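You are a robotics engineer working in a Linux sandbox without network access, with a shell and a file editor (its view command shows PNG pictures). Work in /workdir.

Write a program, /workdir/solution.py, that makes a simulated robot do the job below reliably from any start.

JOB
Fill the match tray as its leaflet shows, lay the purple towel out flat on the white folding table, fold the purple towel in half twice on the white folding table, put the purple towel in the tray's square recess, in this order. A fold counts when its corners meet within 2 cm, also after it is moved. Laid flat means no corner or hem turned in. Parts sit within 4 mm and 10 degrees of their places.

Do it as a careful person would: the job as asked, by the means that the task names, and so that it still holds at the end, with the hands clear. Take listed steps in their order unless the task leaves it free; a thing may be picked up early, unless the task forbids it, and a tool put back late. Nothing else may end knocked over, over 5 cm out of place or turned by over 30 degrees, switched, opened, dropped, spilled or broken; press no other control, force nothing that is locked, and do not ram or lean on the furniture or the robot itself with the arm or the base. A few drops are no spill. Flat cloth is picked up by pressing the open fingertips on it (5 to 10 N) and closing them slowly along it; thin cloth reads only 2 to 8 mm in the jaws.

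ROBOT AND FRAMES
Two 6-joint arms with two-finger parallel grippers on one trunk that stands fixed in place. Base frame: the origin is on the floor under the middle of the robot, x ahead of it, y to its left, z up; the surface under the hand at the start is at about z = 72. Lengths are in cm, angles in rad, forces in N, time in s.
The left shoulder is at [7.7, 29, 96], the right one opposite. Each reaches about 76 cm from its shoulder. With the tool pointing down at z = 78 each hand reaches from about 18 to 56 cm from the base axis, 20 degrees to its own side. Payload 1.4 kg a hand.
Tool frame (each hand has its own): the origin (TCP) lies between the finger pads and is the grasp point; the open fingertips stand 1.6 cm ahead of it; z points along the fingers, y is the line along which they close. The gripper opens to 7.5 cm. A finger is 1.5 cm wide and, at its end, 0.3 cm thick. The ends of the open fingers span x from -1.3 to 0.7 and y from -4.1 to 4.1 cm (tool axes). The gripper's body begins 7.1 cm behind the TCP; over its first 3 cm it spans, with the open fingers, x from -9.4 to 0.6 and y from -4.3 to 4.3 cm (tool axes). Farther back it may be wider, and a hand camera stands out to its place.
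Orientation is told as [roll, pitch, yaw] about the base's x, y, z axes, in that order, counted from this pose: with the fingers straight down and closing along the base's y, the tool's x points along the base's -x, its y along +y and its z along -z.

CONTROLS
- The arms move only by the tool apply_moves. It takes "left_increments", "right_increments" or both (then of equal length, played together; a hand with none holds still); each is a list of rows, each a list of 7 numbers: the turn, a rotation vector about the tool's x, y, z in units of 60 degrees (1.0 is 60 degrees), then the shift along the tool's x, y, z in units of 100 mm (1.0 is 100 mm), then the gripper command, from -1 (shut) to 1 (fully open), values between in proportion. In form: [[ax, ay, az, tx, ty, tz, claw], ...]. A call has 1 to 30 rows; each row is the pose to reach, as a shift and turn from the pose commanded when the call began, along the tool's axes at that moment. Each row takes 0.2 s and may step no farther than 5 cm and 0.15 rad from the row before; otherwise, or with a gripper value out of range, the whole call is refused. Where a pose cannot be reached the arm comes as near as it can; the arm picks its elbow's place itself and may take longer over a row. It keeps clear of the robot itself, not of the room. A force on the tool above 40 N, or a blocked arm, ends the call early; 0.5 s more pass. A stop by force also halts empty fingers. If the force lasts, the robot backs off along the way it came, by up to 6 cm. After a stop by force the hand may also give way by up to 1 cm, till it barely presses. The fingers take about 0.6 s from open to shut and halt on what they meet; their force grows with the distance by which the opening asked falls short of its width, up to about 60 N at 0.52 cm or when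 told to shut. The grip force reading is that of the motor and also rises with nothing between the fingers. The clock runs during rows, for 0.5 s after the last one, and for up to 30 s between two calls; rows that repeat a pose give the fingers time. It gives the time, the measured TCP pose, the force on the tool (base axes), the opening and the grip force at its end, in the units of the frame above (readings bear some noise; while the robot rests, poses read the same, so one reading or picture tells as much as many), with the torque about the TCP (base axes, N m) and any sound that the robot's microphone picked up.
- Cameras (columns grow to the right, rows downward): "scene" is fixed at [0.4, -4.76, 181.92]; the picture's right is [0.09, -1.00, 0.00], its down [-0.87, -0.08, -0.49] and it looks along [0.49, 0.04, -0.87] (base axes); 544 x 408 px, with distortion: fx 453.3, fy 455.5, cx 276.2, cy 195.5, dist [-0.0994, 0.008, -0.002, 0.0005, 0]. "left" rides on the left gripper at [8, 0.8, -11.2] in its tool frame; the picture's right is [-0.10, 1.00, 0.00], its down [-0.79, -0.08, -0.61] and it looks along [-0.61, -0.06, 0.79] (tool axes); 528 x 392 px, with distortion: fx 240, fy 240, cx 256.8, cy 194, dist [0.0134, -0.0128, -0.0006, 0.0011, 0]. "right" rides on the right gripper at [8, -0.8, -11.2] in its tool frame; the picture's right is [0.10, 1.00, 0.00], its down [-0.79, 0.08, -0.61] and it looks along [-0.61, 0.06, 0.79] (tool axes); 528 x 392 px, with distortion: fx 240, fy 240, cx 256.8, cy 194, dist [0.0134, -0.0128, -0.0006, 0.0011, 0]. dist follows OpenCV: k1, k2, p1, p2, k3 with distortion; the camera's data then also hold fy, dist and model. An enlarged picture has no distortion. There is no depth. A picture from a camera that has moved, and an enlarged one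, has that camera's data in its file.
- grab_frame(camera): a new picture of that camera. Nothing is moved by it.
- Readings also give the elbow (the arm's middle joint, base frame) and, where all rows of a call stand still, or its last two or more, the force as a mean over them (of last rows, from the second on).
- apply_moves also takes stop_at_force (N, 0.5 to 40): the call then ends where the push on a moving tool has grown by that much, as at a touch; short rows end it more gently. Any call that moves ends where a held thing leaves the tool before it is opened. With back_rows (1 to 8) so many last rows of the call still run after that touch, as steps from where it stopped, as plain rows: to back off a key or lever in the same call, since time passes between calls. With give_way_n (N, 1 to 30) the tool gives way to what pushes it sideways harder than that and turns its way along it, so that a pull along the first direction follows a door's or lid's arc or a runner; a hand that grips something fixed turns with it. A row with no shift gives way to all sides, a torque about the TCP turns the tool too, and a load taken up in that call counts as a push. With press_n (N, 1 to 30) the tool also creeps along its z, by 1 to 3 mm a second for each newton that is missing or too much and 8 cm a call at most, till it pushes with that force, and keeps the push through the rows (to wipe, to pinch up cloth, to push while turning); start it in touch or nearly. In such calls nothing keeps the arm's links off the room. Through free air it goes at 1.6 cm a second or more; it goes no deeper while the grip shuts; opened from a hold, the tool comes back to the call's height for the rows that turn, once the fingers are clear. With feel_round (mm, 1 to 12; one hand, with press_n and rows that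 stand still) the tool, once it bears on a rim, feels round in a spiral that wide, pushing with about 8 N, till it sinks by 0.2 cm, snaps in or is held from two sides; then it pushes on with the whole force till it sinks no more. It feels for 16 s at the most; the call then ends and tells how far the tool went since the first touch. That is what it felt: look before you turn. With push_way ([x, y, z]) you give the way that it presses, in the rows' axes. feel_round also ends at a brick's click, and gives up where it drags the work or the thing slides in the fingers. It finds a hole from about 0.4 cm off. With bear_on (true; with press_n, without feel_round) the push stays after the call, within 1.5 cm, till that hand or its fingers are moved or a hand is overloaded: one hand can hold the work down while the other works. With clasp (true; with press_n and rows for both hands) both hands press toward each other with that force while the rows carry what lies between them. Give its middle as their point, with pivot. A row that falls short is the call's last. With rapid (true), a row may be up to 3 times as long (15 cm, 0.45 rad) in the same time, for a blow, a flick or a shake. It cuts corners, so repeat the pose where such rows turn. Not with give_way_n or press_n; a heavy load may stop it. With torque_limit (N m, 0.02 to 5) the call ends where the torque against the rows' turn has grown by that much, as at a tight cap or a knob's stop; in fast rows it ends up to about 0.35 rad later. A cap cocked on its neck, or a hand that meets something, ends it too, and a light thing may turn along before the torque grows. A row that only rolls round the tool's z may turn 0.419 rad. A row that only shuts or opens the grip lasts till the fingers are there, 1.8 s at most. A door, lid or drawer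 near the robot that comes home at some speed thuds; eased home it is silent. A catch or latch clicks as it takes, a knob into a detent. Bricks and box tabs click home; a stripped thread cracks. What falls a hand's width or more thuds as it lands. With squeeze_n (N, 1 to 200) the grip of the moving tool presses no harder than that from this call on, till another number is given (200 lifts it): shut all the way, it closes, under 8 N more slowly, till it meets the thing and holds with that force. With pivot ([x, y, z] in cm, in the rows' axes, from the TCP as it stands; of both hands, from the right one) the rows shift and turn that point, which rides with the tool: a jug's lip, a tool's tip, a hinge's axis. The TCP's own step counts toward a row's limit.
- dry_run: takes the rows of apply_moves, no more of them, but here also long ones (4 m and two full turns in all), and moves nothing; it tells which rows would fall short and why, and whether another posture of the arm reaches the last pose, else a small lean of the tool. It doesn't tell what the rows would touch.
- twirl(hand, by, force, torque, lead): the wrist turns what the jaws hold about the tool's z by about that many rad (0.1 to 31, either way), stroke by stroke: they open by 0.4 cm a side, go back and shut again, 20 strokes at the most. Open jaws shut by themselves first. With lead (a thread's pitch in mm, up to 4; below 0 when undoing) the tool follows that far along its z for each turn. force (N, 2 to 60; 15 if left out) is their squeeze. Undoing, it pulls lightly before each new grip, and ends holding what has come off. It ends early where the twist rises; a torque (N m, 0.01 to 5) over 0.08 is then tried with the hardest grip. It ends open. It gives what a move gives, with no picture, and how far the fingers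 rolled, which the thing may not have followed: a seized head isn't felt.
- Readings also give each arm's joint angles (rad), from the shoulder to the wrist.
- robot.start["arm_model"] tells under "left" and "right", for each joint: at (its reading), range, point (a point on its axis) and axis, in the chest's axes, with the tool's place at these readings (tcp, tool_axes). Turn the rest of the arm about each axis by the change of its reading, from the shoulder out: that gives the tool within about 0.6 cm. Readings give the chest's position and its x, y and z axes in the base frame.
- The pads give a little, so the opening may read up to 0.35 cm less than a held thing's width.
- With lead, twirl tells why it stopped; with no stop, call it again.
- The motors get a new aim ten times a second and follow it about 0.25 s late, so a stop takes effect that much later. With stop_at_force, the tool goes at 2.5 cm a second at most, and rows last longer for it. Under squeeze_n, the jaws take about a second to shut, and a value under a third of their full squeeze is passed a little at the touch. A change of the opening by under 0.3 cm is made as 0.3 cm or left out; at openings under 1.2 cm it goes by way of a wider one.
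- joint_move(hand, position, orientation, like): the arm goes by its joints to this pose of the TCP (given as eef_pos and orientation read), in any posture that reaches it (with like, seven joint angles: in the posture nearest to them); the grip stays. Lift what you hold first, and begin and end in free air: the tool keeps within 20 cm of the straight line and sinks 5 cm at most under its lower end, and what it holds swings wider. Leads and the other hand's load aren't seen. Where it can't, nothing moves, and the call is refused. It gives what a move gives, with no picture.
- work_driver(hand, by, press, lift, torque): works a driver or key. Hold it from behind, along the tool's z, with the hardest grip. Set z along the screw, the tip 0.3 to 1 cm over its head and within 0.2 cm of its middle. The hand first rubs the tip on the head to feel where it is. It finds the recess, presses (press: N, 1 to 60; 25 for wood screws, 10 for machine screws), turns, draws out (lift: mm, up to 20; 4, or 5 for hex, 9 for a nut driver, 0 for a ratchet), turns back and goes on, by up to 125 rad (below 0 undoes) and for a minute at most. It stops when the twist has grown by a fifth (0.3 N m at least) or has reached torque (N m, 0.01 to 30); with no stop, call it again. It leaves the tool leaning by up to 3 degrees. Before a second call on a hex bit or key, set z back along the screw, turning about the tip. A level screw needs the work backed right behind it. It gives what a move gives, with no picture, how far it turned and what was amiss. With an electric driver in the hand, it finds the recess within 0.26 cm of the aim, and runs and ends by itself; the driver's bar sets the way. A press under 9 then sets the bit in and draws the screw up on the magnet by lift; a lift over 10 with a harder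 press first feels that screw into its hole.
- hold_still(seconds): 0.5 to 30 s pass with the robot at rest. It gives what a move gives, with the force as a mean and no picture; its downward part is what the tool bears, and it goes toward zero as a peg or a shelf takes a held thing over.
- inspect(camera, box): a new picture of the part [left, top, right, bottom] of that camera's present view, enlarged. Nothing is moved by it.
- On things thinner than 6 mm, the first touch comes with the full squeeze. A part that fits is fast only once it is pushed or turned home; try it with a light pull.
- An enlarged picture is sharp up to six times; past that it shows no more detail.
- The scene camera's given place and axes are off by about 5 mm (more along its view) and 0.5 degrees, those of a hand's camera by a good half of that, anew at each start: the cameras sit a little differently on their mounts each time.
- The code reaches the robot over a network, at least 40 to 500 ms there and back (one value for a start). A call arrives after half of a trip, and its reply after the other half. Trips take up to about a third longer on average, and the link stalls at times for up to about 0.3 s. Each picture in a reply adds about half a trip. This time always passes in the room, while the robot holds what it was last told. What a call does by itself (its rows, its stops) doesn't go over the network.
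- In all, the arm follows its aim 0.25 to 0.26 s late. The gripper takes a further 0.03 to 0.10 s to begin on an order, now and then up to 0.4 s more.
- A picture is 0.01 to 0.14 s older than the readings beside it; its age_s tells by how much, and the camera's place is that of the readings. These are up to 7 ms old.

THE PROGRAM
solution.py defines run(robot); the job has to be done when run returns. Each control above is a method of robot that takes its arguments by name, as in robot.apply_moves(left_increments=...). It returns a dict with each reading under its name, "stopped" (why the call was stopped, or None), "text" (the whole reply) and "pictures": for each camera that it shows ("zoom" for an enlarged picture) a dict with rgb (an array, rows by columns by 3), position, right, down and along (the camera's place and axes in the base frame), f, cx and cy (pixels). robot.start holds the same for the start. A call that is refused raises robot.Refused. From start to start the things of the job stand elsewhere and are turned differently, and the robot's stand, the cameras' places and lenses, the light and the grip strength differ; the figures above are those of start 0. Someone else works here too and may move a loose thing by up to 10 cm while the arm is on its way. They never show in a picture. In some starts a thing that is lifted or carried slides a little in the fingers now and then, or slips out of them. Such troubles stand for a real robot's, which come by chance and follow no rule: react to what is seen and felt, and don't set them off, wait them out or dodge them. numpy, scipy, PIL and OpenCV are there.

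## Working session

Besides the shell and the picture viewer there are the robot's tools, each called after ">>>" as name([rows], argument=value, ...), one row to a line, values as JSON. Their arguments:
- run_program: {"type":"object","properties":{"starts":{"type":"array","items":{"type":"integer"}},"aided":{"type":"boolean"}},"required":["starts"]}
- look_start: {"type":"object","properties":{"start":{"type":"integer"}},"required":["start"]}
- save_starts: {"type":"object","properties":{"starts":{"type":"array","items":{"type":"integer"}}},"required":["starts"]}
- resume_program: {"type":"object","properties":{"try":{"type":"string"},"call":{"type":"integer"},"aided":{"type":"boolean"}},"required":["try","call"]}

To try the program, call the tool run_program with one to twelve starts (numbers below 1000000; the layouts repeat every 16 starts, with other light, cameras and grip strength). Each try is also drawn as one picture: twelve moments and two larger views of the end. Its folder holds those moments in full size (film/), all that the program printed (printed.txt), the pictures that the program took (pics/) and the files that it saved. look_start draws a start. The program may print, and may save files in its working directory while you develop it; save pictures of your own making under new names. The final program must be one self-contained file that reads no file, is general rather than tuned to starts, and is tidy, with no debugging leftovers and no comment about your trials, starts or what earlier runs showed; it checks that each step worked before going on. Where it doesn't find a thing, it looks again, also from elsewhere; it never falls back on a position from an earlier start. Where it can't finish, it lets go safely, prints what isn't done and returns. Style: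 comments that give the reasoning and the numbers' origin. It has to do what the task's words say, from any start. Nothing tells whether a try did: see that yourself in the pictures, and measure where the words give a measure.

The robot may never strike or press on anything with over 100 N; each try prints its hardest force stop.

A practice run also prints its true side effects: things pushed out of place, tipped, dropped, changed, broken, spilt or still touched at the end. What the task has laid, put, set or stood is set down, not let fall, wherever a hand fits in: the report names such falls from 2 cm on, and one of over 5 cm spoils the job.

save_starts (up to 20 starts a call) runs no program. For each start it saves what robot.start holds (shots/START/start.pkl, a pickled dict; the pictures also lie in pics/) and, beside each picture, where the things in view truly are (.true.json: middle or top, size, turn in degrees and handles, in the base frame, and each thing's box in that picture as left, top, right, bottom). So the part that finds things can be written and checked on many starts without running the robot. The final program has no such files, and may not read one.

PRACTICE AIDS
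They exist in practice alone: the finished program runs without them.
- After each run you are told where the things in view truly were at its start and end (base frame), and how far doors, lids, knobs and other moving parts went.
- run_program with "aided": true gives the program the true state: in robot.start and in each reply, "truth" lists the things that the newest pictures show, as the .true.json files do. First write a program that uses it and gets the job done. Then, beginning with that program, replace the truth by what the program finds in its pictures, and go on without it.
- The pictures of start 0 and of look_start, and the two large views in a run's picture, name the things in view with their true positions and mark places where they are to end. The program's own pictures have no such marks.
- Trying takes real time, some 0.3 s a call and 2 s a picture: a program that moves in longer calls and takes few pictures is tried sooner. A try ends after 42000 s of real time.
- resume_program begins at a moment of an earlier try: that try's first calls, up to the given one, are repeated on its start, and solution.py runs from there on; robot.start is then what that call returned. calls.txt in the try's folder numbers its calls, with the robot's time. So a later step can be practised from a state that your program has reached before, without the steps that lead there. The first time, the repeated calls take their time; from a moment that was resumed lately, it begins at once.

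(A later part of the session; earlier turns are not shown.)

```bash
cd /workdir && cat src/50_fill.py
```

```text
# ------------------------------------------------------------------------------------- what stands on the table

# The robot's own shelf, measured in side views, and the 7 mm that the robot keeps from it.
SHELF = np.array([[-9.0, -46.0, 80.8], [16.7, 46.0, 88.9]])
LEAFLET = 28.0      # the leaflet's foot lies this far along the tray from its middle, and it leans away from there


@functools.cache
def gripper_points(arm, opening):
    """Points all over the outside of the fingers, the gripper's body, the wrist and the camera, in the tool's axes."""
    points = []
    for z in np.arange(TIP, FINGER[-1, 0], -0.75):
        low, high, thick = (np.interp(-z, -FINGER[:, 0], FINGER[:, i]) for i in (1, 2, 3))
        points += [(x, sign * (opening / 2 + y), z) for x in np.linspace(low, high, 2 + int((high - low) / 1.5))
                   for y in (0, thick) for sign in (-1, 1)]
    points += itertools.product(np.linspace(-9.4, 0.7, 5), np.linspace(-5, 5, 5), (-6.5, -9.0))
    points += [(-4.4 + 3.6 * d[0], 3.6 * d[1], z) for d in ring(np.zeros(3), 1, 8)[0] for z in (-12, -16, -20)]
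    points += [(x, 0, -11.8) for x in (1, 3, 5)]
    points += itertools.product((7.2, 10.4), np.sign(arm.eye[1]) * 0.8 + np.array([-1.6, 1.6]), (-10.5, -13.7))
    return np.array(points)


def outside_box(points, low, high):
    return np.linalg.norm(np.maximum(np.maximum(low - points, points - high), 0), axis=-1)


class Table:
    """The tray, the parts and the towel, as last seen."""

    def __init__(self, rig, tray):
        self.rig, self.tray, self.first_tray = rig, tray, tray
        self.parts = [Part(name) for name in KINDS]
        self.towel = np.zeros((0, 2))
        self.chart = self.room = None

    def holds(self, place):
        """Whether a place is in front of the robot and of the leaflet, not far from the tray and within reach."""
        u, v, _ = self.first_tray.local(place)
        return (place[0] > 12 and u < LEAFLET and abs(v) < 62
                and min(norm((place - shoulder)[:2]) for shoulder in SHOULDER.values()) < 72)

    def covered(self, view, parts, margin=0.25):
        """Where the robot or one of these parts covers a picture."""
        mask = view.hidden.copy()
        for part in parts:
            if part.centre is not None:
                mask |= hull_mask(view, part.contour(view, part.centre, part.axes), margin)
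        return mask

    def note(self, view):
        """Takes in where a picture shows the parts that are not in the tray yet."""
        corners = self.tray.corners()
        tray = hull_mask(view, np.r_[corners, corners - 1.8 * UP], 0.7)
        for part in sorted(self.parts, key=lambda part: not (part.ball and part.colour)):
            if part.seated:
                continue
            # A sliver of a ball has the colour of the pick or the shaper; wood and felt have those of three parts.
            others = [other for other in self.parts if other is not part and (other.seated or other.ball and other.colour)]
            blocked = self.covered(view, others, 0.5)
            if part.name in ('green chalk', 'timer', 'shaper'):
                blocked |= tray
            for likeness, centre, yaw in sorted(part.sightings(view, blocked), key=lambda seen: -seen[0]):
                if likeness > 0.45 and self.holds(centre) and all(norm(centre - no) > 1.5 for no in part.refuted):
                    same = part.centre is not None and norm(centre - part.centre) < 3
                    if likeness > min(part.likeness - 0.1 * same, 0.7):
                        part.centre, part.axes, part.likeness = centre, rot([0, 0, yaw]), likeness
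                    break

    def overview(self):
        """Parks the arms and takes in the table from the scene camera, with the towel and the bare ground."""
        rig = self.rig
        area = np.array([self.tray.point(u, v, TABLE) for u in (-20, LEAFLET) for v in (10, 52)])
        rig.park(*rig.arms.values(), clear=area)
        whole = rig.look()
        self.chart, self.room = bare_table(whole)
        self.towel = self.chart.xy[::3, ::3][self.chart.draw(whole, purple(whole), TABLE + 1.5)[::3, ::3] > 0.5]
        self.note(rig.look(None, area, 2.0))
        return whole

    def search(self, wanted):
        """Looks from one place after another until all the wanted parts have been seen clearly."""
        def found():
            return all(part.likeness > 0.6 for part in wanted)

        whole = self.overview()
        if not found():
            self.note(whole)
        for u, v in (-9, 25), (10, 25), (-9, 43), (12, 43), (-5, 0), (10, 0), (0, 62):
            views = self.views_of(self.tray.point(u, v, TABLE))
            while not found() and (view := next(views, None)):
                self.note(view)

    @staticmethod
    def lookout(arm, target, distance):
        """The pose, as upright as the arm allows, from which a hand's camera shows a place; or None."""
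        poses = (vantage(arm, target, heading(target - SHOULDER[arm.side]) + turn * DEG, tilt * DEG, distance)
                 for turn in (0, 30, -30) for tilt in (0, 8, 15, 25, 35))
        return next(((p, R) for p, R in poses if arm.slack(p, R) > 0.1 and p[0] > 22 and p[2] > 84
                     and (p + R @ arm.eye)[2] > 94), None)

    def views_of(self, target, distance=34, margin=None):
        """Yields a picture of a place from each hand that can get one, the nearer arm first."""
        for arm in sorted(self.rig.arms.values(), key=lambda arm: norm(target - SHOULDER[arm.side])):
            pose = self.lookout(arm, target, distance)
            if pose:
                self.rig.go(arm, *pose, OPEN)
                yield self.rig.look(arm, margin and [target], margin)

    def clearance(self, points, skip=None, ground=True):
        """How near some points come to the parts (but skip), the shelf, the leaflet and, with ground, tray and table."""
        u, v, z = self.first_tray.local(points).T
        gaps = [outside_box(points, *SHELF), np.maximum(LEAFLET + 0.6 * (z - TABLE) - u, abs(v - 10) - 24)]
        if ground:
            half = np.array([*TRAY_HALF, 0])
            gaps += [z - TABLE - 0.3, outside_box(self.tray.local(points), -half, half + TRAY_TOP * UP)]
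        for part in self.parts:
            if part is not skip and part.centre is not None:
                own = (points - part.centre) @ part.axes
                if part.ball:
                    gaps.append(np.linalg.norm(own, axis=1) - BALL)
                else:
                    beside = np.hypot(own[:, 0], own[:, 1]) - part.half * (1.3 if part.square else 1)
                    gaps.append(np.hypot(np.maximum(beside, 0), np.maximum(abs(own[:, 2]) - part.height / 2, 0)))
        return min(gap.min() for gap in gaps)

    def measure_tray(self, view, carried=(), reaches=(0.6, 0.35, 0.2, 0.12)):
        """Fits the tray in a hand's picture, leaving out what the parts hide. Returns the fitted view, or None."""
        view = copy.copy(view)
        view.hidden = self.covered(view, [part for part in self.parts if part.seated] + list(carried), 0.35)
        fitted, quality = self.tray.fit(view, 0.006, 0.4, reaches)
        return fitted if quality > 0.55 else None

    def update_tray(self, arm, carried=()):
        """Finds the tray again from above, also if it has been moved; the parts in it go along."""
        for attempt in range(3):
            view = self.rig.look(arm)
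            fitted = self.measure_tray(view, carried, (1.0, 0.6, 0.35, 0.2))
            tray = self.tray.as_seen(view, fitted) if fitted else Tray.spot(self.rig.look() if attempt else view, self.tray)
            if tray:
                self.tray = tray
                for part in self.parts:
                    if part.seated:
                        part.centre, part.axes = part.seat(tray), tray.axes
            if fitted:
                return
        raise Trouble('the tray could not be found again')


# ---------------------------------------------------------------------------------------------- filling the tray

TILTS = (-38, -30, -20, -10, 0, 8, 15, 22, 28, 34)    # degrees
LEAN = 14 * DEG     # a part goes into its pocket leaning so, which puts its low edge 4 to 8 mm ahead of the high one
SQUEEZE = 30.0      # N; some ten times a ball's weight, and gentle enough for the chalk's card box


def width_in(part, axes, R):
    """How wide a part is between the jaws."""
    return 2 * part.half * (abs(R[:, 1] @ axes[:, :2]).sum() if part.square else 1)


def jaws_for(part, axes, R):
    """The opening that takes a part in with 8 mm to spare on each side."""
    return min(OPEN, width_in(part, axes, R) + 1.6)


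def hand_for(part, centre, R):
    """Where the TCP must be to hold an upright part or a ball with its middle there."""
    if part.ball:
        return centre - R @ [-0.3, 0, 0.5]
    # The fingertips take the top 1.2 to 2.2 cm only, so that they stay above the tray when the part is down in it.
    depth = min(part.height - 2.05, 1.6)
    return centre + (part.height / 2 - depth) * UP - R @ [0, 0, 1.2]


def hover_for(part, R):
    """The step from a grasp up to where the hand waits and looks, with the fingertips 2 cm over the part."""
    return (6.5 if part.ball else 4.0) * way_up(R)


def best_lean(table, arm, part, seat, R, body):
    """The side toward which a held part can best lean as it enters its pocket, as (room, slack, direction).

    It leans along the jaws, where its place in the hand is least well known; chalk leans onto a corner.
    """
    options, foot = [], at(seat, TRAY_FLOOR)
    for turn in (45, -45, 135, -135) if part.square else (0, 180):
        low = toward(hand_yaw(R) + turn * DEG)
        lean, p = rot(LEAN * np.cross(UP, low)), hand_for(part, seat, R)
        options.append((table.clearance(at(seat, TRAY_TOP - 0.4) + (p + body @ R.T - foot) @ lean.T, part, False),
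                        arm.slack(at(seat, TRAY_TOP) + lean @ (p - foot), lean @ R), low))
    return max(options, key=lambda option: min(option[0], 1.1, 6 * option[1] - 0.1) + 0.3 * R[:, 2] @ option[2])


def attitudes(part, centre, axes, askew):
    """The hand's axes that could hold a part, as (extra cost, tilt, axes). With askew, chalk is taken by its edges too."""
    for turn, tilt in itertools.product(range(0, 360, 15), TILTS):
        R = attitude(heading(axes[:, 0]) + turn * DEG, tilt * DEG)
        if not part.square or turn % 90 == 0:
            yield 0.0, tilt, R
        elif askew:
            yield 1.5, tilt, R
        if part.ball and centre[0] < 26 and tilt in (-20, 0, 15, 28):
            for lean in 15, 27, 39:     # a ball near the shelf is also taken with the hand leaning out
                yield lean / 80, tilt, rot([0, lean * DEG, 0]) @ R


def stances(table, arm, part, centre, axes, seating=False, askew=False):
    """The ways in which an arm can hold a part at a place, as (cost, tilt, axes of the hand), the best first."""
    radial, result = heading(centre - SHOULDER[arm.side]), []
    for cost, tilt, R in attitudes(part, centre, axes, askew):
        p, hover = hand_for(part, centre, R), hover_for(part, R)
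        slack = min(arm.slack(p, R), arm.slack(p + hover, R))
        if slack < 0.04:
            continue
        shape = gripper_points(arm, round(jaws_for(part, axes, R) - 0.7 * seating, 1))
        body = p + shape @ R.T
        room = min(table.clearance(body, part, not seating), table.clearance(np.r_[body + hover / 2, body + hover], part))
        if seating and not part.ball:
            room, slack = map(min, (room, slack), best_lean(table, arm, part, centre, R, shape))
        if room < 0.25 or slack < 0.04:
            continue
        sight = np.linspace(centre, p + R @ arm.eye + (0 if seating else hover), 12)[2:]
        towel = np.linalg.norm(table.towel[:, None] - body[shape[:, 2] > 0, :2], axis=-1).min(initial=9)
        result.append((cost + 0.035 * abs(tilt - 10) + 0.08 * seating * max(0, tilt - 20) + 0.25 * abs(wrap(heading(-R[:, 0]) - radial))
                       + 4 * max(0, 0.3 - slack) + 2 * max(0, 1.1 - room) + 0.4 * max(0, 2.5 - towel)
                       + 0.6 * max(0, 1.3 - table.clearance(sight, part, False)), tilt, R))
    return sorted(result, key=lambda stance: stance[0])


def best_move(table, part, start, goal, seating):
    """The cheapest way to carry a part from start to goal, each (middle, axes).

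    An upright part must keep its lean in the jaws, so the hand needs the same tilt at both ends.
    Returns (cost, arm, axes of the hand at the start, axes of the hand at the goal), or None.
    """
    options = []
    for arm in table.rig.arms.values():
        puts = stances(table, arm, part, *goal, seating)
        takes = stances(table, arm, part, *start, askew=not seating) if puts else []
        for tilt in TILTS:
            take = next((stance for stance in takes if stance[1] == tilt), None)
            put = next((stance for stance in puts if part.ball or stance[1] == tilt), None)
            if take and put:
                options.append((take[0] + put[0], arm, take[2], put[2]))
    return min(options, key=lambda option: option[0], default=None)


def plan(table, part):
    """How to take a part to its seat, or else to a free place from which that can be done.

    Returns (cost, arm, axes of the hand at the start, axes of the hand at the goal, the free place or None), or None.
    """
    start, seat = (part.centre, part.axes), (part.seat(table.tray), table.tray.axes)
    direct = best_move(table, part, start, seat, True)
    options = [(*direct, None)] if direct else []
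    if direct and (direct[0] < 3.5 or part.ball):
        return options[0]
    places = [at(xy, TABLE + part.height / 2) for xy in table.chart.xy[::6, ::6][table.room[::6, ::6] > 3.5]]
    places = [place for place in places if table.holds(place) and place[0] > 27 and table.tray.local(place)[1] > 15
              and table.clearance(place[None], part, False) > 5]
    places.sort(key=lambda place: max(norm(place - seat[0]), norm(place - part.centre)) + place[0] / 2)
    for place in places[:24:4]:
        goal = place, rot([0, 0, heading(place - SHOULDER['right'])])
        first = best_move(table, part, start, goal, False)
        onward = first and best_move(table, part, goal, seat, True)
        if onward:
            options.append((first[0] + onward[0] + 1, *first[1:], place))
        if len(options) >= 3:
            break
    return min(options, key=lambda option: option[0], default=None)


def close_look(table, arm, part):
    """Measures a part twice from the hand that hovers over it. Returns whether it lies still, where it was expected."""
    def fit(view, guess):
        level = TABLE + part.height / 2
        centre, axes, quality = part.fit(view, at(guess, level), part.axes, [1, 1, 0.4 if part.ball else 0.25],
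                                         [0, 0, 0.3 * part.square], (0.9, 0.5, 0.25, 0.12))
        # A ball may lie 7 mm higher, on its rest. The others' height is better known than their size tells it.
        return centre if part.ball else view.on_plane(view.project(centre), level), axes, quality

    expected, part.likeness = part.centre, 0.0
    whole = table.rig.look(arm)
    table.note(whole)
    if norm((part.centre - expected)[:2]) > 1.8:
        return False
    first = fit(whole, part.centre)[0]
    centre, axes, quality = fit(table.rig.look(arm, [first], part.height / 2 + 2.0), first)
    if quality < (0.25 if part.likeness > 0.45 else 0.5):
        part.refuted.append(expected)
        part.centre, part.likeness = None, 0.0
        return False
    part.centre, part.axes, part.likeness = centre, axes, 0.9
    return norm((centre - first)[:2]) < 0.8


def take_part(table, arm, part, R):
    """Picks a part up. Returns its pose in the tool's axes, or None if it has to be looked for again."""
    rig, hover, opening, before = table.rig, hover_for(part, R), jaws_for(part, part.axes, R), part.axes
    if rig.go(arm, hand_for(part, part.centre, R) + hover, R, opening) or not close_look(table, arm, part):
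        return None
    if part.square:
        turn = wrap(heading(part.axes[:, 0]) - heading(before[:, 0]), math.pi / 2)
        if abs(turn) > 12 * DEG:
            return None
        R = rot([0, 0, turn]) @ R
    p = hand_for(part, part.centre, R)
    if rig.move({arm: arm.path((p + 0.7 * hover, R), (p, R), step=1.3, rows=2)}):
        return None
    rig.settle(arm, p, R)
    p, R, _ = arm.pose
    hold = (part.centre - p) @ R * [1, 0, 1], R.T @ part.axes
    rig.grip({arm: 0.0}, 2, squeeze_n=SQUEEZE)
    if not holding(arm, part) or rig.move({arm: arm.path((p + 0.4 * hover, R), step=1.0)}) or not holding(arm, part):
        let_go(rig, arm, opening, hover)
        return None
    return hold


def holding(arm, part):
    """Whether the jaws are as far apart as the part is wide; the pads give by up to 3.5 mm."""
    return 2 * part.half - 0.5 < arm.gap < 2 * part.half * (1.42 if part.square else 1) + 0.3


def let_go(rig, arm, opening, step):
    rig.grip({arm: opening})
    p, R, _ = arm.pose
    rig.move({arm: arm.path((p + step, R), step=1.6)})
    rig.renew(arm)


def upright(part, hold, R, axes):
    """The tool's axes, turned a little so that the held part stands upright and, if square, square to these axes."""
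    if part.ball:
        return R
    R = rot(np.cross(R @ hold[1][:, 2], UP)) @ R
    if part.square:
        R = rot([0, 0, wrap(heading(axes[:, 0]) - heading(R @ hold[1][:, 0]), math.pi / 2)]) @ R
    return R


def sight_seat(table, arm, part, hold):
    """Where a held part's pocket is, as this hand sees it in one enlarged picture: its mouth and its axes."""
    mouth = at(part.seat(table.tray), TRAY_TOP)
    p, R, _ = arm.pose
    part.centre, part.axes = p + R @ hold[0], R @ hold[1]
    view = table.rig.look(arm, [mouth, part.centre], 5.0)
    fitted = table.measure_tray(view, [part]) or view
    # The part too was placed by where its ray met a level plane, so an error in the hand's height cancels.
    return view.on_plane(fitted.project(mouth), TRAY_TOP), view.R @ fitted.R.T @ table.tray.axes


def seat_ball(table, arm, part, hold, R):
    """Lowers a ball into its hole, where it has 2 cm of room and centres itself. Returns whether it got there."""
    p = part.seat(table.tray) - R @ hold[0]
    return not table.rig.move({arm: arm.path((p + 2 * UP, R), step=2.0) + glide((p + 2 * UP, R, 0), (p, R, 0), 0.5)})


def seat_in_pocket(table, arm, part, hold, R, miss):
    """Puts a held part into its pocket; miss (cm) shifts the first touch. Returns whether it reached the floor.

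    A pocket is only 1 mm wider on each side, less than the joints' friction lets the arm aim. So the part leans, dips
    its low edge in well clear of the wall, is pushed against that wall, which lines it up, and is righted as it sinks.
    The pushes are 2 to 4 N: more than the joints' friction, less than what would slide the tray.
    """
    rig = table.rig
    mouth, axes = at(part.seat(table.tray), TRAY_TOP), table.tray.axes
    low = best_lean(table, arm, part, part.seat(table.tray), R, gripper_points(arm, arm.gap + 0.9))[2]
    aside, foot = np.cross(UP, low), hold[0] - part.height / 2 * hold[1][:, 2]
    start = (miss[0] - 0.65) * low + miss[1] * aside

    def pose(place, lean):
        """The tool's pose with the middle of the part's foot at that place."""
        leaning = rot(lean * aside) @ upright(part, hold, R, axes)
        return place - leaning @ foot, leaning

    def where():
        return arm.pose[0] + arm.pose[1] @ foot

    def push(step, lean, *forces):
        """Moves the foot on by a step, if nothing holds it, with these forces (toward the low side, aside, down)."""
        goal = pose(where() + step, lean)
        rig.move({arm: arm.path(*[arm.pushing(*goal, np.array([low, aside, -UP]).T @ force) for force in forces],
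                                step=0.6, rows=2)}, touching=True)
        return where()[2] - TRAY_TOP

    if rig.move({arm: arm.path(pose(mouth + start + 1.5 * UP, LEAN), step=1.6, rows=2)}):
        return False
    mouth, axes = sight_seat(table, arm, part, hold)
    rig.move({arm: arm.path(pose(mouth + start + 0.8 * UP, LEAN), pose(mouth + start + 0.1 * UP, LEAN), step=0.4, rows=2)},
             touching=True)
    touch = where()[2] - TRAY_TOP
    for _ in range(3):
        before, touch = touch, push(-0.1 * UP, LEAN, (0, 0, 1.5))
        if touch > before - 0.2:
            break
    push(0.5 * low, LEAN, (1.0, 0, 2.5), (2.5, 0, 2.5))
    if (where() - mouth) @ low < 0:     # friction has held it short of the wall
        push(0.3 * low, LEAN, (3.5, 0, 1.5))
    push(0.2 * low, LEAN, (2.5, 2, 2.5), (2.5, -2, 2.5), (2.5, 0, 2.5))
    if norm((where() - mouth)[:2]) > 1.1:
        return False
    height = push(-0.3 * UP, 0.0, (1.5, 0, 3))
    for _ in range(3):
        before = height
        if height > TRAY_FLOOR - TRAY_TOP + 0.15:
            height = push(-0.2 * UP, 0.0, (0, 2, 3.5), (-2, 0, 3.5), (0, -2, 3.5), (2, 0, 3.5), (0, 0, 4))
        if height > before - 0.15:
            break
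    # The floor is 1.4 cm under the rim. A part that has slid in the jaws still shows that drop after its first touch.
    seated = height < -0.8 or height < touch - 1.05
    if seated:
        push(0 * UP, 0.0, (0, 0, 1))
    return seated


def check_seated(table, view, part):
    """Whether a picture shows a part in its seat. A pocket leaves no choice of place, so it only has to be still there."""
    part.centre, part.axes = part.seat(table.tray), table.tray.axes
    fitted = table.measure_tray(view, [part]) or view
    if part.ball:
        fitted.hidden = view.hidden
        centre, _, quality = part.fit(fitted, part.centre, part.axes, [0.5, 0.5, 0.05], [0, 0, 0], (0.5, 0.3, 0.15))
        part.seated = quality > 0.35 and norm((centre - part.centre)[:2]) < 0.6
    else:
        top = ring(at(part.centre, TRAY_FLOOR + part.height), 0.7 * part.half, 12)[0]
        part.seated = sample(part.tint(view), fitted.project(top)).mean() > 0.5
    return part.seated


def set_down(table, arm, part, hold, centre, R):
    """Stands a held part on the table."""
    rig = table.rig
    R = upright(part, hold, R, R @ hold[1])
    p = centre - R @ hold[0]
    rig.go(arm, p + 2 * UP, R)
    rig.move({arm: arm.path((p - 0.1 * UP, R), step=0.5)}, touching=True)
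    part.centre, part.axes = arm.pose[0] + arm.pose[1] @ hold[0], rot([0, 0, heading(R @ hold[1][:, 0])])
    let_go(rig, arm, min(OPEN, arm.gap + 1.4), hover_for(part, R))


def fetch(table, part):
    """One attempt to bring a part nearer to its seat. Returns False if there is none to make."""
    for _ in range(2):
        if part.centre is None:
            table.search([part])
        if part.centre is None:
            part.refuted.clear()
    move = part.centre is not None and plan(table, part)
    if move:
        carry_part(table, part, *move[1:])
    return bool(move)


def carry_part(table, part, arm, R_take, R_put, place):
    """Picks a part up and seats it or, given a place, stands it there. One that won't go in is put back."""
    rig = table.rig
    hold = take_part(table, arm, part, R_take)
    if hold is None:
        return
    if place is not None:
        set_down(table, arm, part, hold, place, R_put)
        return
    origin = part.centre
    for miss in (0, 0), (-0.5, 0.25), (0.45, -0.25), (0, 0):
        rig.go(arm, at(hand_for(part, part.seat(table.tray), R_put), 85.0), R_put)
        if not holding(arm, part):
            part.centre, part.likeness = None, 0.0
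            return
        p, R, _ = arm.pose
        part.centre, part.axes = p + R @ hold[0], R @ hold[1]
        table.update_tray(arm, [part])
        if seat_ball(table, arm, part, hold, R_put) if part.ball else seat_in_pocket(table, arm, part, hold, R_put, miss):
            let_go(rig, arm, min(OPEN, arm.gap + 1.0), 1.2 * hover_for(part, R_put))
            seat = part.seat(table.tray)
            views = itertools.chain([rig.look(arm, [seat], 6.0)], table.views_of(seat, 30, 12))
            if not any(check_seated(table, view, part) for view in views):
                part.centre, part.likeness = None, 0.0
            return
    set_down(table, arm, part, hold, origin, R_take)


def fill_tray(table):
    """Goes through the leaflet's steps. Within a step, a part that its neighbour shuts in waits for that neighbour."""
    table.search(table.parts)
    for step in table.parts[:3], table.parts[3:5], table.parts[5:]:
        for _ in range(5 * len(step)):
            if not any(fetch(table, part) for part in step if not part.seated):
                break
        for part in step:
            if not part.seated:
                raise Trouble(f'the {part.name} is not in its place')
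```

```bash
cd /workdir && cat tmp/sm.py tmp/fd.py tmp/lib.py tmp/ed.py; ls runs | awk -F_ '{print $1}' | uniq -c; python3 tmp/sm.py 011 1 7 20 | cut -c1-220
```

```text
import sys,re
run=sys.argv[1]
for s in sys.argv[2:]:
    print('==',s)
    L=open(f'runs/{run}_start{s}/dev.txt').read().split('\n')
    on=False
    for i,l in enumerate(L):
        if 'find_site' in l: on=True
        if not on: continue
        l=l.replace('array(','').replace('np.float64','').replace('  ',' ').replace('  ',' ')
        if ' see ' in l and 'RAISED' not in l: print(l[:120], '| T', L[i+1].split('open')[1].split('top')[0])
        elif 'plan_spread' in l and 'cost' in l: print('   ',l.split('plan_spread')[1][:150].replace("'",''))
        elif ' pinch [' in l: print('      gaps',re.findall(r"'gap', ([\d.]+)",l))
        elif 'RAISED' in l and 'spread R' not in l and 'pinch R' not in l or 'STOP' in l or 'find_site' in l or 'stowed' in l: print('   ',l[:200])
        elif 'found_by' in l and 'None' in l: print('   ',l[:100])
import sys,re
r=sys.argv[1]
for s in sys.argv[2:]:
    L=open(f'/workdir/runs/{r}_start{s}/dev.txt').read().split('\n')
    for i,l in enumerate(L):
        if '] fold True' in l:
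            j=max(k for k in range(i) if '] see ' in L[k]);print('==',s)
            for k in L[j:i+3]:
                if 'follow 4' in k or 'follow 16' in k or ' fit ' in k: continue
                print(re.sub(r'array|\(|\)|,|\'','',k)[14:300])
import glob,pickle,json,time,sys
for f in sorted(glob.glob('/workdir/src/[1-8]0_*.py')): exec(compile(open(f).read(),f,'exec'))
np.set_printoptions(precision=2,suppress=True,linewidth=190)
def truth(s): return {t['name']:t for t in json.load(open(f'/workdir/shots/{s}/pics/000_scene.true.json'))['things']}
class Fake:
    def __init__(s,start): s.start=start
def rig_of(s): return Rig(Fake(pickle.load(open(f'/workdir/shots/{s}/start.pkl','rb'))))
def u8(v): return np.clip(v.rgb[:,:,::-1]*220,0,255).astype('u1').copy()
def sheet(ims,n,w=None,out='/workdir/tmp/a.png'):
    w=w or min(544,1632//n);h=w*3//4
    ims=[cv2.resize(i,(w,h),interpolation=cv2.INTER_AREA) for i in ims]
    while len(ims)%n: ims.append(ims[0]*0)
    cv2.imwrite(out,np.vstack([np.hstack(ims[i:i+n]) for i in range(0,len(ims),n)]))
NAMES={'white ball':'white match ball','red ball':'red match ball','yellow ball':'yellow match ball','blue chalk':'blue match chalk','green chalk':'green match chalk','timer':'sand shot timer','pick':'capped tip pick','shaper':'round tip shaper'}
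def rundir(r,s): return '/workdir/runs/%03d_start%d'%(r,s)
def load(r,s,n):
    d=pickle.load(open(rundir(r,s)+'/v/%03d.pkl'%n,'rb'));v=View.__new__(View);v.__dict__=d
    v.rgb=cv2.imdecode(d['png'],1).astype('f4')/d['white'];v.hidden=cv2.imdecode(d['hid'],0)
    v.smooth=cv2.GaussianBlur(v.rgb,(0,0),.7);v.hsv=cv2.cvtColor(v.smooth,cv2.COLOR_RGB2HSV);v.n=n
    return v
def views(r,s): return (load(r,s,n) for n in range(len(glob.glob(rundir(r,s)+'/v/*.pkl'))))
def show(v,hid=False,label=None):
    im=u8(v)
    if hid: cv2.drawContours(im,cv2.findContours(v.hidden,cv2.RETR_LIST,cv2.CHAIN_APPROX_SIMPLE)[0],-1,(255,255,0),1)
    cv2.putText(im,label or f'{v.n} {v.tag}',(4,22),0,.8,(0,255,255),2);return im
def dots(im,px,col=(0,255,0),r=1):
    for p in np.reshape(px,(-1,2)):
        if np.isfinite(p).all() and abs(p).max()<5000: cv2.circle(im,(int(round(p[0])),int(round(p[1]))),r,col,-1)
    return im
def sub(path,old,new,count=1):
    path='/workdir/src/'+path;s=open(path).read()
    assert old in s,(path,old[:60])
    open(path,'w').write(s.replace(old,new) if count==0 else s.replace(old,new,count))
def between(path,a,b,new):
    path='/workdir/src/'+path;s=open(path).read();i=s.index(a);j=s.index(b,i) if b else len(s)
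    open(path,'w').write(s[:i]+new+s[j:])
B,R,T,P,F,C,M,DV='10_base.py','20_rig.py','30_tray.py','40_parts.py','50_fill.py','60_cloth.py','90_main.py','dev2.py'
      1 002
      1 003
      3 004
      2 005
      2 006
      6 007
      4 008
      1 009
     12 010
     12 011
      1 012
     12 013
== 1
    [ 717.2 1945 p135] find_site [43. 15. 72.] -16.0
[ 717.2 1949 p137] see folds None area 226 seen 1.00 miss 14.40 wavy 3.28 False err False  | T  0.35 
     [(2, [64.78, 8.15])), (1, [51.67, 5.5 ]))] [cost, 5.0, way, (-1.0), [(left, (-57, 43), (9, 10)), (right, (6, 43), (54, 43))]]
      gaps ['0.46', '0.38']
[ 769.0 2205 p143] see folds None area 576 seen 1.00 miss 3.26 wavy 1.82 False err False  | T  0.89 
     [(2, [52.84, 0.86])), (2, [59.3 , 25.39]))] [cost, 1.4, way, (1.0), [(left, (-57, 18), (-61, 18)), (right, (29, 25), (29, 18))]]
      gaps ['0.23', '0.3']
[ 819.3 2527 p149] see folds None area 654 seen 1.00 miss 0.73 wavy 0.10 ([25.64, 25.73]), [25.54, 25.54])) err [0.61 0. | T  1.0 
      gaps ['0.3', '0.42']
[ 863.0 2866 p157] see folds 1 area 325 seen 1.00 miss 0.67 wavy 0.18 ([12.85, 12.84]), [25.76, 25.06])) err [11.06 11.8 | T  0.52 
      gaps ['0.76']
[ 893.9 3045 p162] see folds 2 area 161 seen 1.00 miss 0.54 wavy 0.15 ([12.63, 12.65]), [12.81, 12.88])) err [11.61 16.3 | T  0.27 
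      gaps ['0.87']
    [ 931.6 3399 p170] stowed True END [[-12.1, -6.0, 73.0], [-11.5, -6.4, 74.2], [-11.0, -6.5, 74.8], [-12.3, -5.2, 75.4]] maxH 1.84 max3 2.54 top 76.6
== 7
    [ 667.8 1885 p129] find_site [41. 24. 72.] -8.0
[ 667.8 1890 p131] see folds None area 269 seen 1.00 miss 201.99 wavy 3.25 False err False  | T  0.43 
     [(2, [58.34, 9.63])), (1, [47.09, -0.14]))] [cost, 2.3, way, (-1.0), [(left, (-4, 25), (37, 10)), (right, (30, 37), (82, 37))]]
      gaps ['0.41', '0.42']
[ 721.1 2196 p137] see folds None area 535 seen 1.00 miss 1.42 wavy 0.63 False err False  | T  0.83 
     [(2, [53.15, 12.05])), (2, [56.96, 34.79]))] [cost, 2.0, way, (1.0), [(left, (-54, 10), (-53, 10)), (right, (31, 43), (37, 37))]]
      gaps ['0.34', '0.0']
    [ 747.6 2306 p139] follow RAISED Mishap()
[ 761.4 2359 p141] see folds None area 546 seen 1.00 miss 1.19 wavy 0.66 False err False  | T  0.85 
     [(2, [54.49, 12.56])), (2, [57.74, 35.05]))] [cost, 2.8, way, (1.0), [(left, (-56, 10), (-53, 10)), (right, (43, 43), (47, 37))]]
      gaps ['0.34', '0.0']
    [ 790.1 2497 p143] follow RAISED Mishap()
[ 803.9 2541 p145] see folds None area 548 seen 1.00 miss 1.18 wavy 0.62 False err False  | T  0.85 
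     [(2, [55.6, 12.7])), (2, [58.56, 35.11]))] [cost, 3.0, way, (1.0), [(left, (-56, 10), (-53, 10)), (right, (47, 43), (47, 37))]]
    [ 822.0 2610 p147] found_by right [55.6 12.7 72. ] None to true None
[ 835.2 2662 p149] see folds None area 548 seen 1.00 miss 1.18 wavy 0.61 False err False  | T  0.85 
     [(2, [33.25, 38.26])), (1, [31.24, 22.09]))] [cost, 1.3, way, (-1.0), [(left, (41, 10), (37, 10)), (right, (87, 31), (82, 31))]]
      gaps ['0.29', '0.41']
[ 886.7 2981 p155] see folds None area 623 seen 1.00 miss 2.24 wavy 0.68 False err False  | T  0.96 
     [(2, [53.41, 10.67])), (2, [56.85, 35.42]))] [cost, 1.9, way, (1.0), [(left, (-54, 10), (-53, 10)), (right, (36, 37), (37, 37))]]
      gaps ['0.29', '0.36']
[ 937.7 3236 p161] see folds None area 656 seen 1.00 miss 0.39 wavy 0.08 ([25.72, 25.86]), [25.35, 25.6 ])) err [0.76 0. | T  1.0 
      gaps ['0.28', '0.38']
[ 984.1 3638 p169] see folds 1 area 323 seen 1.00 miss 0.63 wavy 0.26 ([12.43, 12.79]), [25.7 , 25.53])) err [10.91 12.1 | T  0.52 
      gaps ['0.62']
[1014.2 3841 p174] see folds 2 area 155 seen 1.00 miss 0.78 wavy 0.18 ([12.06, 12.57]), [12.36, 12.95])) err [11.3 16.33 | T  0.27 
      gaps ['0.38']
    [1053.5 4206 p182] stowed False END [[-18.3, 16.7, 72.9], [-17.6, 16.5, 72.3], [-11.5, -5.9, 73.1], [-11.7, -5.5, 74.3]] maxH 23.60 max3 23.60 top 75.8
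[1057.4 4219 p184] see folds 2 area 276 seen 1.00 miss 1.03 wavy 0.36 ([11.64, 12.16]), [24.03, 23.1 ])) err [ 0.43 11.7 | T  0.46 
     [(2, [ 33.51, -39.05])), (2, [ 28.31, -16.05]))] [cost, 2.2, way, (1.0), [(left, (-43, 10), (-63, 10)), (right, (56, 25), (37, 37))]]
      gaps ['0.48', '0.43']
[1112.6 4800 p190] see folds None area 333 seen 1.00 miss 0.91 wavy 0.19 ([12.18, 13.84]), [25.17, 26.14])) err [11.32 1 | T  0.52 
     [(2, [37.78, 11.87])), (2, [44.09, 36.36]))] [cost, 1.2, way, (-1.0), [(left, (33, 10), (37, 10)), (right, (-238, 31), (-233, 10))]]
      gaps ['0.22', '0.21']
    [1143.3 5120 p192] follow RAISED Mishap()
    [1147.1 5191 p192] PLAY STOP fell short [('right', [ 58.88, -23.17, 99.2 ]), [ 57.66, -32.96, 98.34]))]
    [1149.7 5251 p192] PLAY STOP fell short [('left', [ 50.95, 17.71, 101.16]), [ 51.07, 23.37, 101.58]))]
    [1153.2 5306 p192] PLAY STOP fell short [('left', [43.8 , 20.07, 81.28]), [41.46, 19.09, 76.47]))]
    [1156.6 5348 p192] PLAY STOP fell short [('left', [35.09, 32.39, 78.36]), [41.53, 26.87, 83.76]))]
    [1160.4 5393 p192] PLAY STOP fell short [('left', [20.52, 52.77, 95.29]), [21.35, 54.44, 95.77])), ('right', [ 27.54, -57.17, 104.82]), [ 34.64, -53.02, 97.72]))]
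[1166.1 5458 p195] see folds None area 6 seen 0.69 miss 9.00 wavy 9.00 False err False  | T  0.36 
     [(2, [ 23.08, -53.64]))] [cost, 1.4, way, (1.0), [(right, (61, 10), (27, 37))]]
    [1174.4 5478 p196] found_by right [ 23.08 -53.64 72. ] None to true None
    [1213.5 5577 p203] see RAISED Trouble('the towel was not found')
== 20
    [ 55.7 155 p15] find_site [44. 20. 72.] -24.0
[ 55.7 159 p17] see folds None area 259 seen 1.00 miss 18.68 wavy 2.77 False err False  | T  0.41 
     [(2, [64.13, 8.99])), (2, [50.34, -0.9 ]))] [cost, 3.7, way, (-0.9), [(left, (-6, 37), (11, 2)), (right, (80, 43), (-239, 25))]]
    [ 71.4 196 p19] found_by right [50.34 -0.9 72. ] None to true None
[ 78.8 217 p21] see folds None area 259 seen 1.00 miss 18.86 wavy 2.77 False err False  | T  0.41 
     [(2, [ 62.65, -12.12])), (2, [50.36, -0.9 ]))] [cost, 5.6, way, (-0.9), [(left, (-81, 43), (-109, 25)), (right, (18, 31), (-59, -15))]]
    [ 94.3 254 p23] found_by right [ 62.65 -12.12 72. ] None to true None
[ 102.1 275 p25] see folds None area 259 seen 1.00 miss 23.06 wavy 2.89 False err False  | T  0.41 
     [(2, [64.07, 9. ])), (2, [50.33, -0.96]))] [cost, 3.7, way, (-0.9), [(left, (-6, 37), (11, 2)), (right, (80, 43), (-239, 25))]]
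    [ 118.3 310 p27] found_by right [50.33 -0.96 72. ] None to true None
[ 125.8 326 p29] see folds None area 259 seen 1.00 miss 22.82 wavy 2.88 False err False  | T  0.41 
     [(2, [ 62.62, -12.11])), (2, [50.35, -0.87]))] [cost, 5.6, way, (-0.9), [(left, (-81, 43), (-109, 25)), (right, (18, 31), (-59, -15))]]
      gaps ['0.39', '0.28']
[ 184.8 706 p35] see folds None area 349 seen 1.00 miss 3.70 wavy 0.38 False err False  | T  0.56 
     [(2, [50.36, 17.36])), (1, [46.68, 36.79]))] [cost, 3.7, way, (0.9), [(left, (-249, -7), (36, 18)), (right, (65, 43), (31, 25))]]
      gaps ['0.41', '0.23']
[ 228.2 965 p41] see folds None area 647 seen 1.00 miss 0.36 wavy 0.12 ([25.29, 25.59]), [25.17, 25.82])) err [0.16 0.49 | T  1.0 
      gaps ['0.32', '0.28']
    [ 261.7 1149 p47] PLAY STOP fell short [('left', [46.46, 34.84, 80.62]), [43.92, 32.71, 77.87])), ('right', [39.66, 11.68, 79.85]), [34.69, 15.58, 77.46]))]
[ 269.1 1167 p49] see folds 1 area 327 seen 1.00 miss 0.39 wavy 0.14 ([12.58, 12.96]), [25.84, 25.48])) err [1.35 3.59 0 | T  0.52 
      gaps ['0.44']
[ 297.4 1332 p54] see folds 2 area 162 seen 1.00 miss 0.51 wavy 0.11 ([12.74, 13. ]), [12.87, 12.48])) err [ 2.41 13.1 1 | T  0.26 
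      gaps ['0.44']
    [ 331.8 1607 p62] stowed False END [[-4.8, -6.1, 72.7], [-3.7, 18.6, 72.8], [-5.1, 20.6, 74.7], [-12.4, -3.8, 72.9]] maxH 26.70 max3 26.78 top 76.7
[ 351.4 1658 p66] see folds 2 area 186 seen 0.97 miss 15.78 wavy 2.37 False err False  | T  0.37 
     [(2, [ 27.56, -32.25])), (1, [ 31.61, -19.58]))] [cost, 4.1, way, (-0.9), [(left, (-74, 25), (-84, 43)), (right, (-63, 2), (-39, 2))]]
      gaps ['0.41', '0.28']
[ 389.3 1957 p72] see folds None area 450 seen 1.00 miss 2.82 wavy 2.84 False err False  | T  0.7 
     [(2, [50.94, 4.77])), (1, [36.71, 9.08]))] [cost, 3.9, way, (-0.9), [(left, (-25, 37), (-104, 37)), (right, (30, 25), (-39, 2))]]
      gaps ['0.39', '0.3']
[ 437.9 2216 p78] see folds None area 518 seen 1.00 miss 0.72 wavy 0.12 ([25.82, 25.62]), [24.91, 16.48])) err [0.08 0.6 | T  0.81 
     [(2, [27.87, 14.41])), (2, [50.95, 4.11]))] [cost, 2.7, way, (-0.9), [(left, (79, 10), (-9, 10)), (right, (24, 25), (-49, 10))]]
      gaps ['0.32', '0.25']
[ 485.4 2524 p84] see folds None area 654 seen 1.00 miss 0.41 wavy 0.06 ([25.39, 25.87]), [25.68, 25.47])) err [0.31 0.4 | T  1.0 
      gaps ['0.3', '0.28']
[ 525.2 2851 p92] see folds 1 area 352 seen 1.00 miss 0.50 wavy 0.07 ([13.92, 13.76]), [25.71, 25.42])) err [11.4 11.42  | T  0.56 
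      gaps ['0.76']
[ 552.1 3017 p97] see folds 2 area 175 seen 1.00 miss 0.97 wavy 0.44 False err False  | T  0.29 
     [(2, [33.51, 25.69]))] [cost, 0.6, way, (0.9), [(left, (16, 10), (-69, 31))]]
      gaps ['0.39']
[ 610.4 3331 p102] see folds None area 234 seen 1.00 miss 8.37 wavy 2.69 False err False  | T  0.38 
     [(2, [56.71, 34.98])), (2, [34.27, 28.87]))] [cost, 3.1, way, (-0.9), [(left, (-21, 10), (21, 10)), (right, (69, 43), (81, 10))]]
    [ 628.9 3380 p102] PLAY STOP fell short [('right', [42.18, 23.77, 86.9 ]), [34.83, 28.94, 79.07]))]
[ 637.1 3405 p104] see folds None area 234 seen 1.00 miss 21.54 wavy 2.90 False err False  | T  0.38 
     [(2, [56.79, 34.97])), (2, [34.27, 28.88]))] [cost, 3.1, way, (-0.9), [(left, (-22, 10), (21, 10)), (right, (69, 43), (81, 10))]]
    [ 656.6 3454 p104] PLAY STOP fell short [('right', [42.22, 23.58, 87.08]), [34.83, 28.94, 79.07]))]
```

```bash
cd /workdir && python3 tmp/fd.py 011 7 | cut -c1-260; grep -A12 "1014.2" runs/011_start7/dev.txt | cut -c1-260 | sed 's/array//g'
```

```text
== 7
161] see folds None area 656 seen 1.00 miss 0.39 wavy 0.08 [25.72 25.86] [25.35 25.6 ] err [0.76 0.39 0.59 0.56] 
n 1.0 top 73.4 [[26.4 15.3 72.3] [51.3 9.8 72.3] [57.1 34.0 73.4] [32.6 40.2 72.3]] maxH 35.95 max3 35.96
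162] found_by left [57.29 33.66 72.  ] [-1.13  0.33  0.  ] to true [0.94 0.01 1.4 ]
163] found_by right [51.24  9.04 72.  ] [0.21 1.22 0.  ] to true [-0.14 -0.46  0.3 ]
163] pinch [left -248 10 gap 0.28 tip [54.21 32.72 71.68] off [ 0.09 -0.14 -0.62] F [2.43 0.49 4.79] right 32 31 gap 0.38 tip [50.63 12.39 72.56] off [0.4  0.16 0.26] F [-1.09 -1.96  8.8 ]]
164] found_by left [31.15 40.03 72.  ] [0.27 0.03 0.  ] to true [ 1.47 -0.16  0.3 ]
165] found_by right [26.24 16.09 72.  ] [-0.43 -0.39  0.  ] to true [ 1.19 -0.71  0.3 ]
165] follow 8 [l [33.62 36.95 73.1 ] off [-0.41 -0.64  0.1 ] 0.27 r [30.27 16.65 73.8 ] off [0.29 1.11 0.8 ] 0.32]
167]    own [[27.5 15.2 72.3] [32.2 16.3 73.5] [35.6 37.4 73.9] [32.9 39.9 72.3]] maxH 25.28 max3 25.28
167] fold True
169] see folds 1 area 323 seen 1.00 miss 0.63 wavy 0.26 [12.43 12.79] [25.7  25.53] err [10.91 12.18  0.57  1.07] 
n 0.52 top 74.5 [[27.8 15.1 72.3] [29.6 14.4 74.5] [32.0 38.7 73.1] [32.8 39.9 72.3]] maxH 25.70 max3 25.79
== 7
169] see folds 1 area 323 seen 1.00 miss 0.63 wavy 0.26 [12.43 12.79] [25.7  25.53] err [10.91 12.18  0.57  1.07] 
n 0.52 top 74.5 [[27.8 15.1 72.3] [29.6 14.4 74.5] [32.0 38.7 73.1] [32.8 39.9 72.3]] maxH 25.70 max3 25.79
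170] found_by left [32.38 39.13 72.  ] [-1.02  0.66  0.  ] to true [ 0.65 -1.09  1.1 ]
170] pinch [left -11 10 gap 0.62 tip [34.01 36.26 72.4 ] off [-0.17  0.23 -0.38] F [1.43 1.29 3.02]]
171] found_by left [26.56 14.71 72.  ] [-0.03  0.84  0.  ] to true [1.08 0.15 0.3 ]
171] follow 8 [l [31.09 18.05 73.91] off [ 0.35 -0.74  0.11] 0.52]
172]    own [[27.6 15.7 72.3] [29.5 15.1 74.5] [28.3 16.5 75.5] [29.6 20.2 74.6]] maxH 5.10 max3 5.44
172] fold True
174] see folds 2 area 155 seen 1.00 miss 0.78 wavy 0.18 [12.06 12.57] [12.36 12.95] err [11.3  16.33 11.3   1.16] 
n 0.27 top 76.1 [[27.6 15.7 72.3] [28.8 14.6 73.2] [27.2 15.5 73.9] [27.7 16.0 74.6]] maxH 1.84 max3 2.32
[1014.2 3841 p174] see folds 2 area 155 seen 1.00 miss 0.78 wavy 0.18 (([12.06, 12.57]), ([12.36, 12.95])) err [11.3  16.33 11.3   1.16] 
      TRUE open 0.27 top 76.1 [[27.6, 15.7, 72.3], [28.8, 14.6, 73.2], [27.2, 15.5, 73.9], [27.7, 16.0, 74.6]] maxH 1.84 max3 2.32
[1018.3 3855 p175] fit q 0.92 dc [ 0.06 -0.26  0.01] dR [-0.06 -0.24 -0.22]
[1023.6 3869 p176] found_by right [27.46 14.37 72.  ] [-0.11  1.72  0.  ] to true [ 0.35 -0.08  2.6 ]
[1031.4 3952 p176] pinch [('right', (-11, 10), 'gap', 0.38, 'tip', ([32.25, 19.12, 73.68]), 'off', ([0.25, 0.17, 0.  ]), 'F', ([-1.22, -4.51, 11.94]))]
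[1033.4 3978 p176] follow 5 [('r', ([32.15, 18.51, 77.01]), 'off', ([-0.04, -0.15, -0.13]), 0.36)]
[1033.4 3983 p177]    own [[28.2, 18.7, 72.3], [29.5, 17.6, 73.6], [28.2, 17.3, 75.9], [28.2, 18.4, 77.9]] maxH 1.70 max3 5.61
[1039.0 4058 p177] follow 22 [('r', ([ 26.87, -26.53,  91.01]), 'off', ([-0.12,  0.13,  0.01]), 0.36)]
[1039.0 4070 p179]    own [[16.0, -18.9, 72.9], [16.8, -19.0, 72.3], [23.3, -29.2, 92.1], [22.6, -27.6, 93.7]] maxH 12.62 max3 23.78
[1045.4 4156 p179] follow 24 [('r', ([ 27.11, -38.57,  74.14]), 'off', ([0.1 , 0.08, 0.06]), 0.36)]
[1045.4 4165 p181]    own [[16.0, -18.7, 72.9], [16.7, -18.9, 72.3], [23.4, -40.7, 74.9], [23.1, -39.8, 76.5]] maxH 23.21 max3 23.30
[1053.5 4206 p182] fit q 0.605 dc [-0.09  0.07 -0.01] dR [0.2  0.17 0.11]
[1053.5 4206 p182] stowed False END [[-18.3, 16.7, 72.9], [-17.6, 16.5, 72.3], [-11.5, -5.9, 73.1], [-11.7, -5.5, 74.3]] maxH 23.60 max3 23.60 top 75.8
```

```bash
cd /workdir && cat tmp/oc.py; python3 tmp/oc.py "[(11,7,173),(11,7,175),(11,7,176),(11,7,177),(11,7,178),(11,1,163),(11,1,164),(11,1,165),(11,1,167)]" 3
```

```text
exec(open('/workdir/tmp/lib.py').read())
ims=[]
for r,s,n in eval(sys.argv[1]):
    v=load(r,s,n);im=show(v,label=f'{s}/{n} {v.tag}')
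    t=v.truth['purple towel']
    for i,c in enumerate(t['own_corners']):
        p=v.project(np.array(c));dots(im,p,(0,255,0),3)
        if abs(p).max()<2000: cv2.putText(im,str(i+1),(int(p[0])+5,int(p[1])),0,.8,(0,0,255),2)
    ims.append(im)
sheet(ims,int(sys.argv[2]))
```

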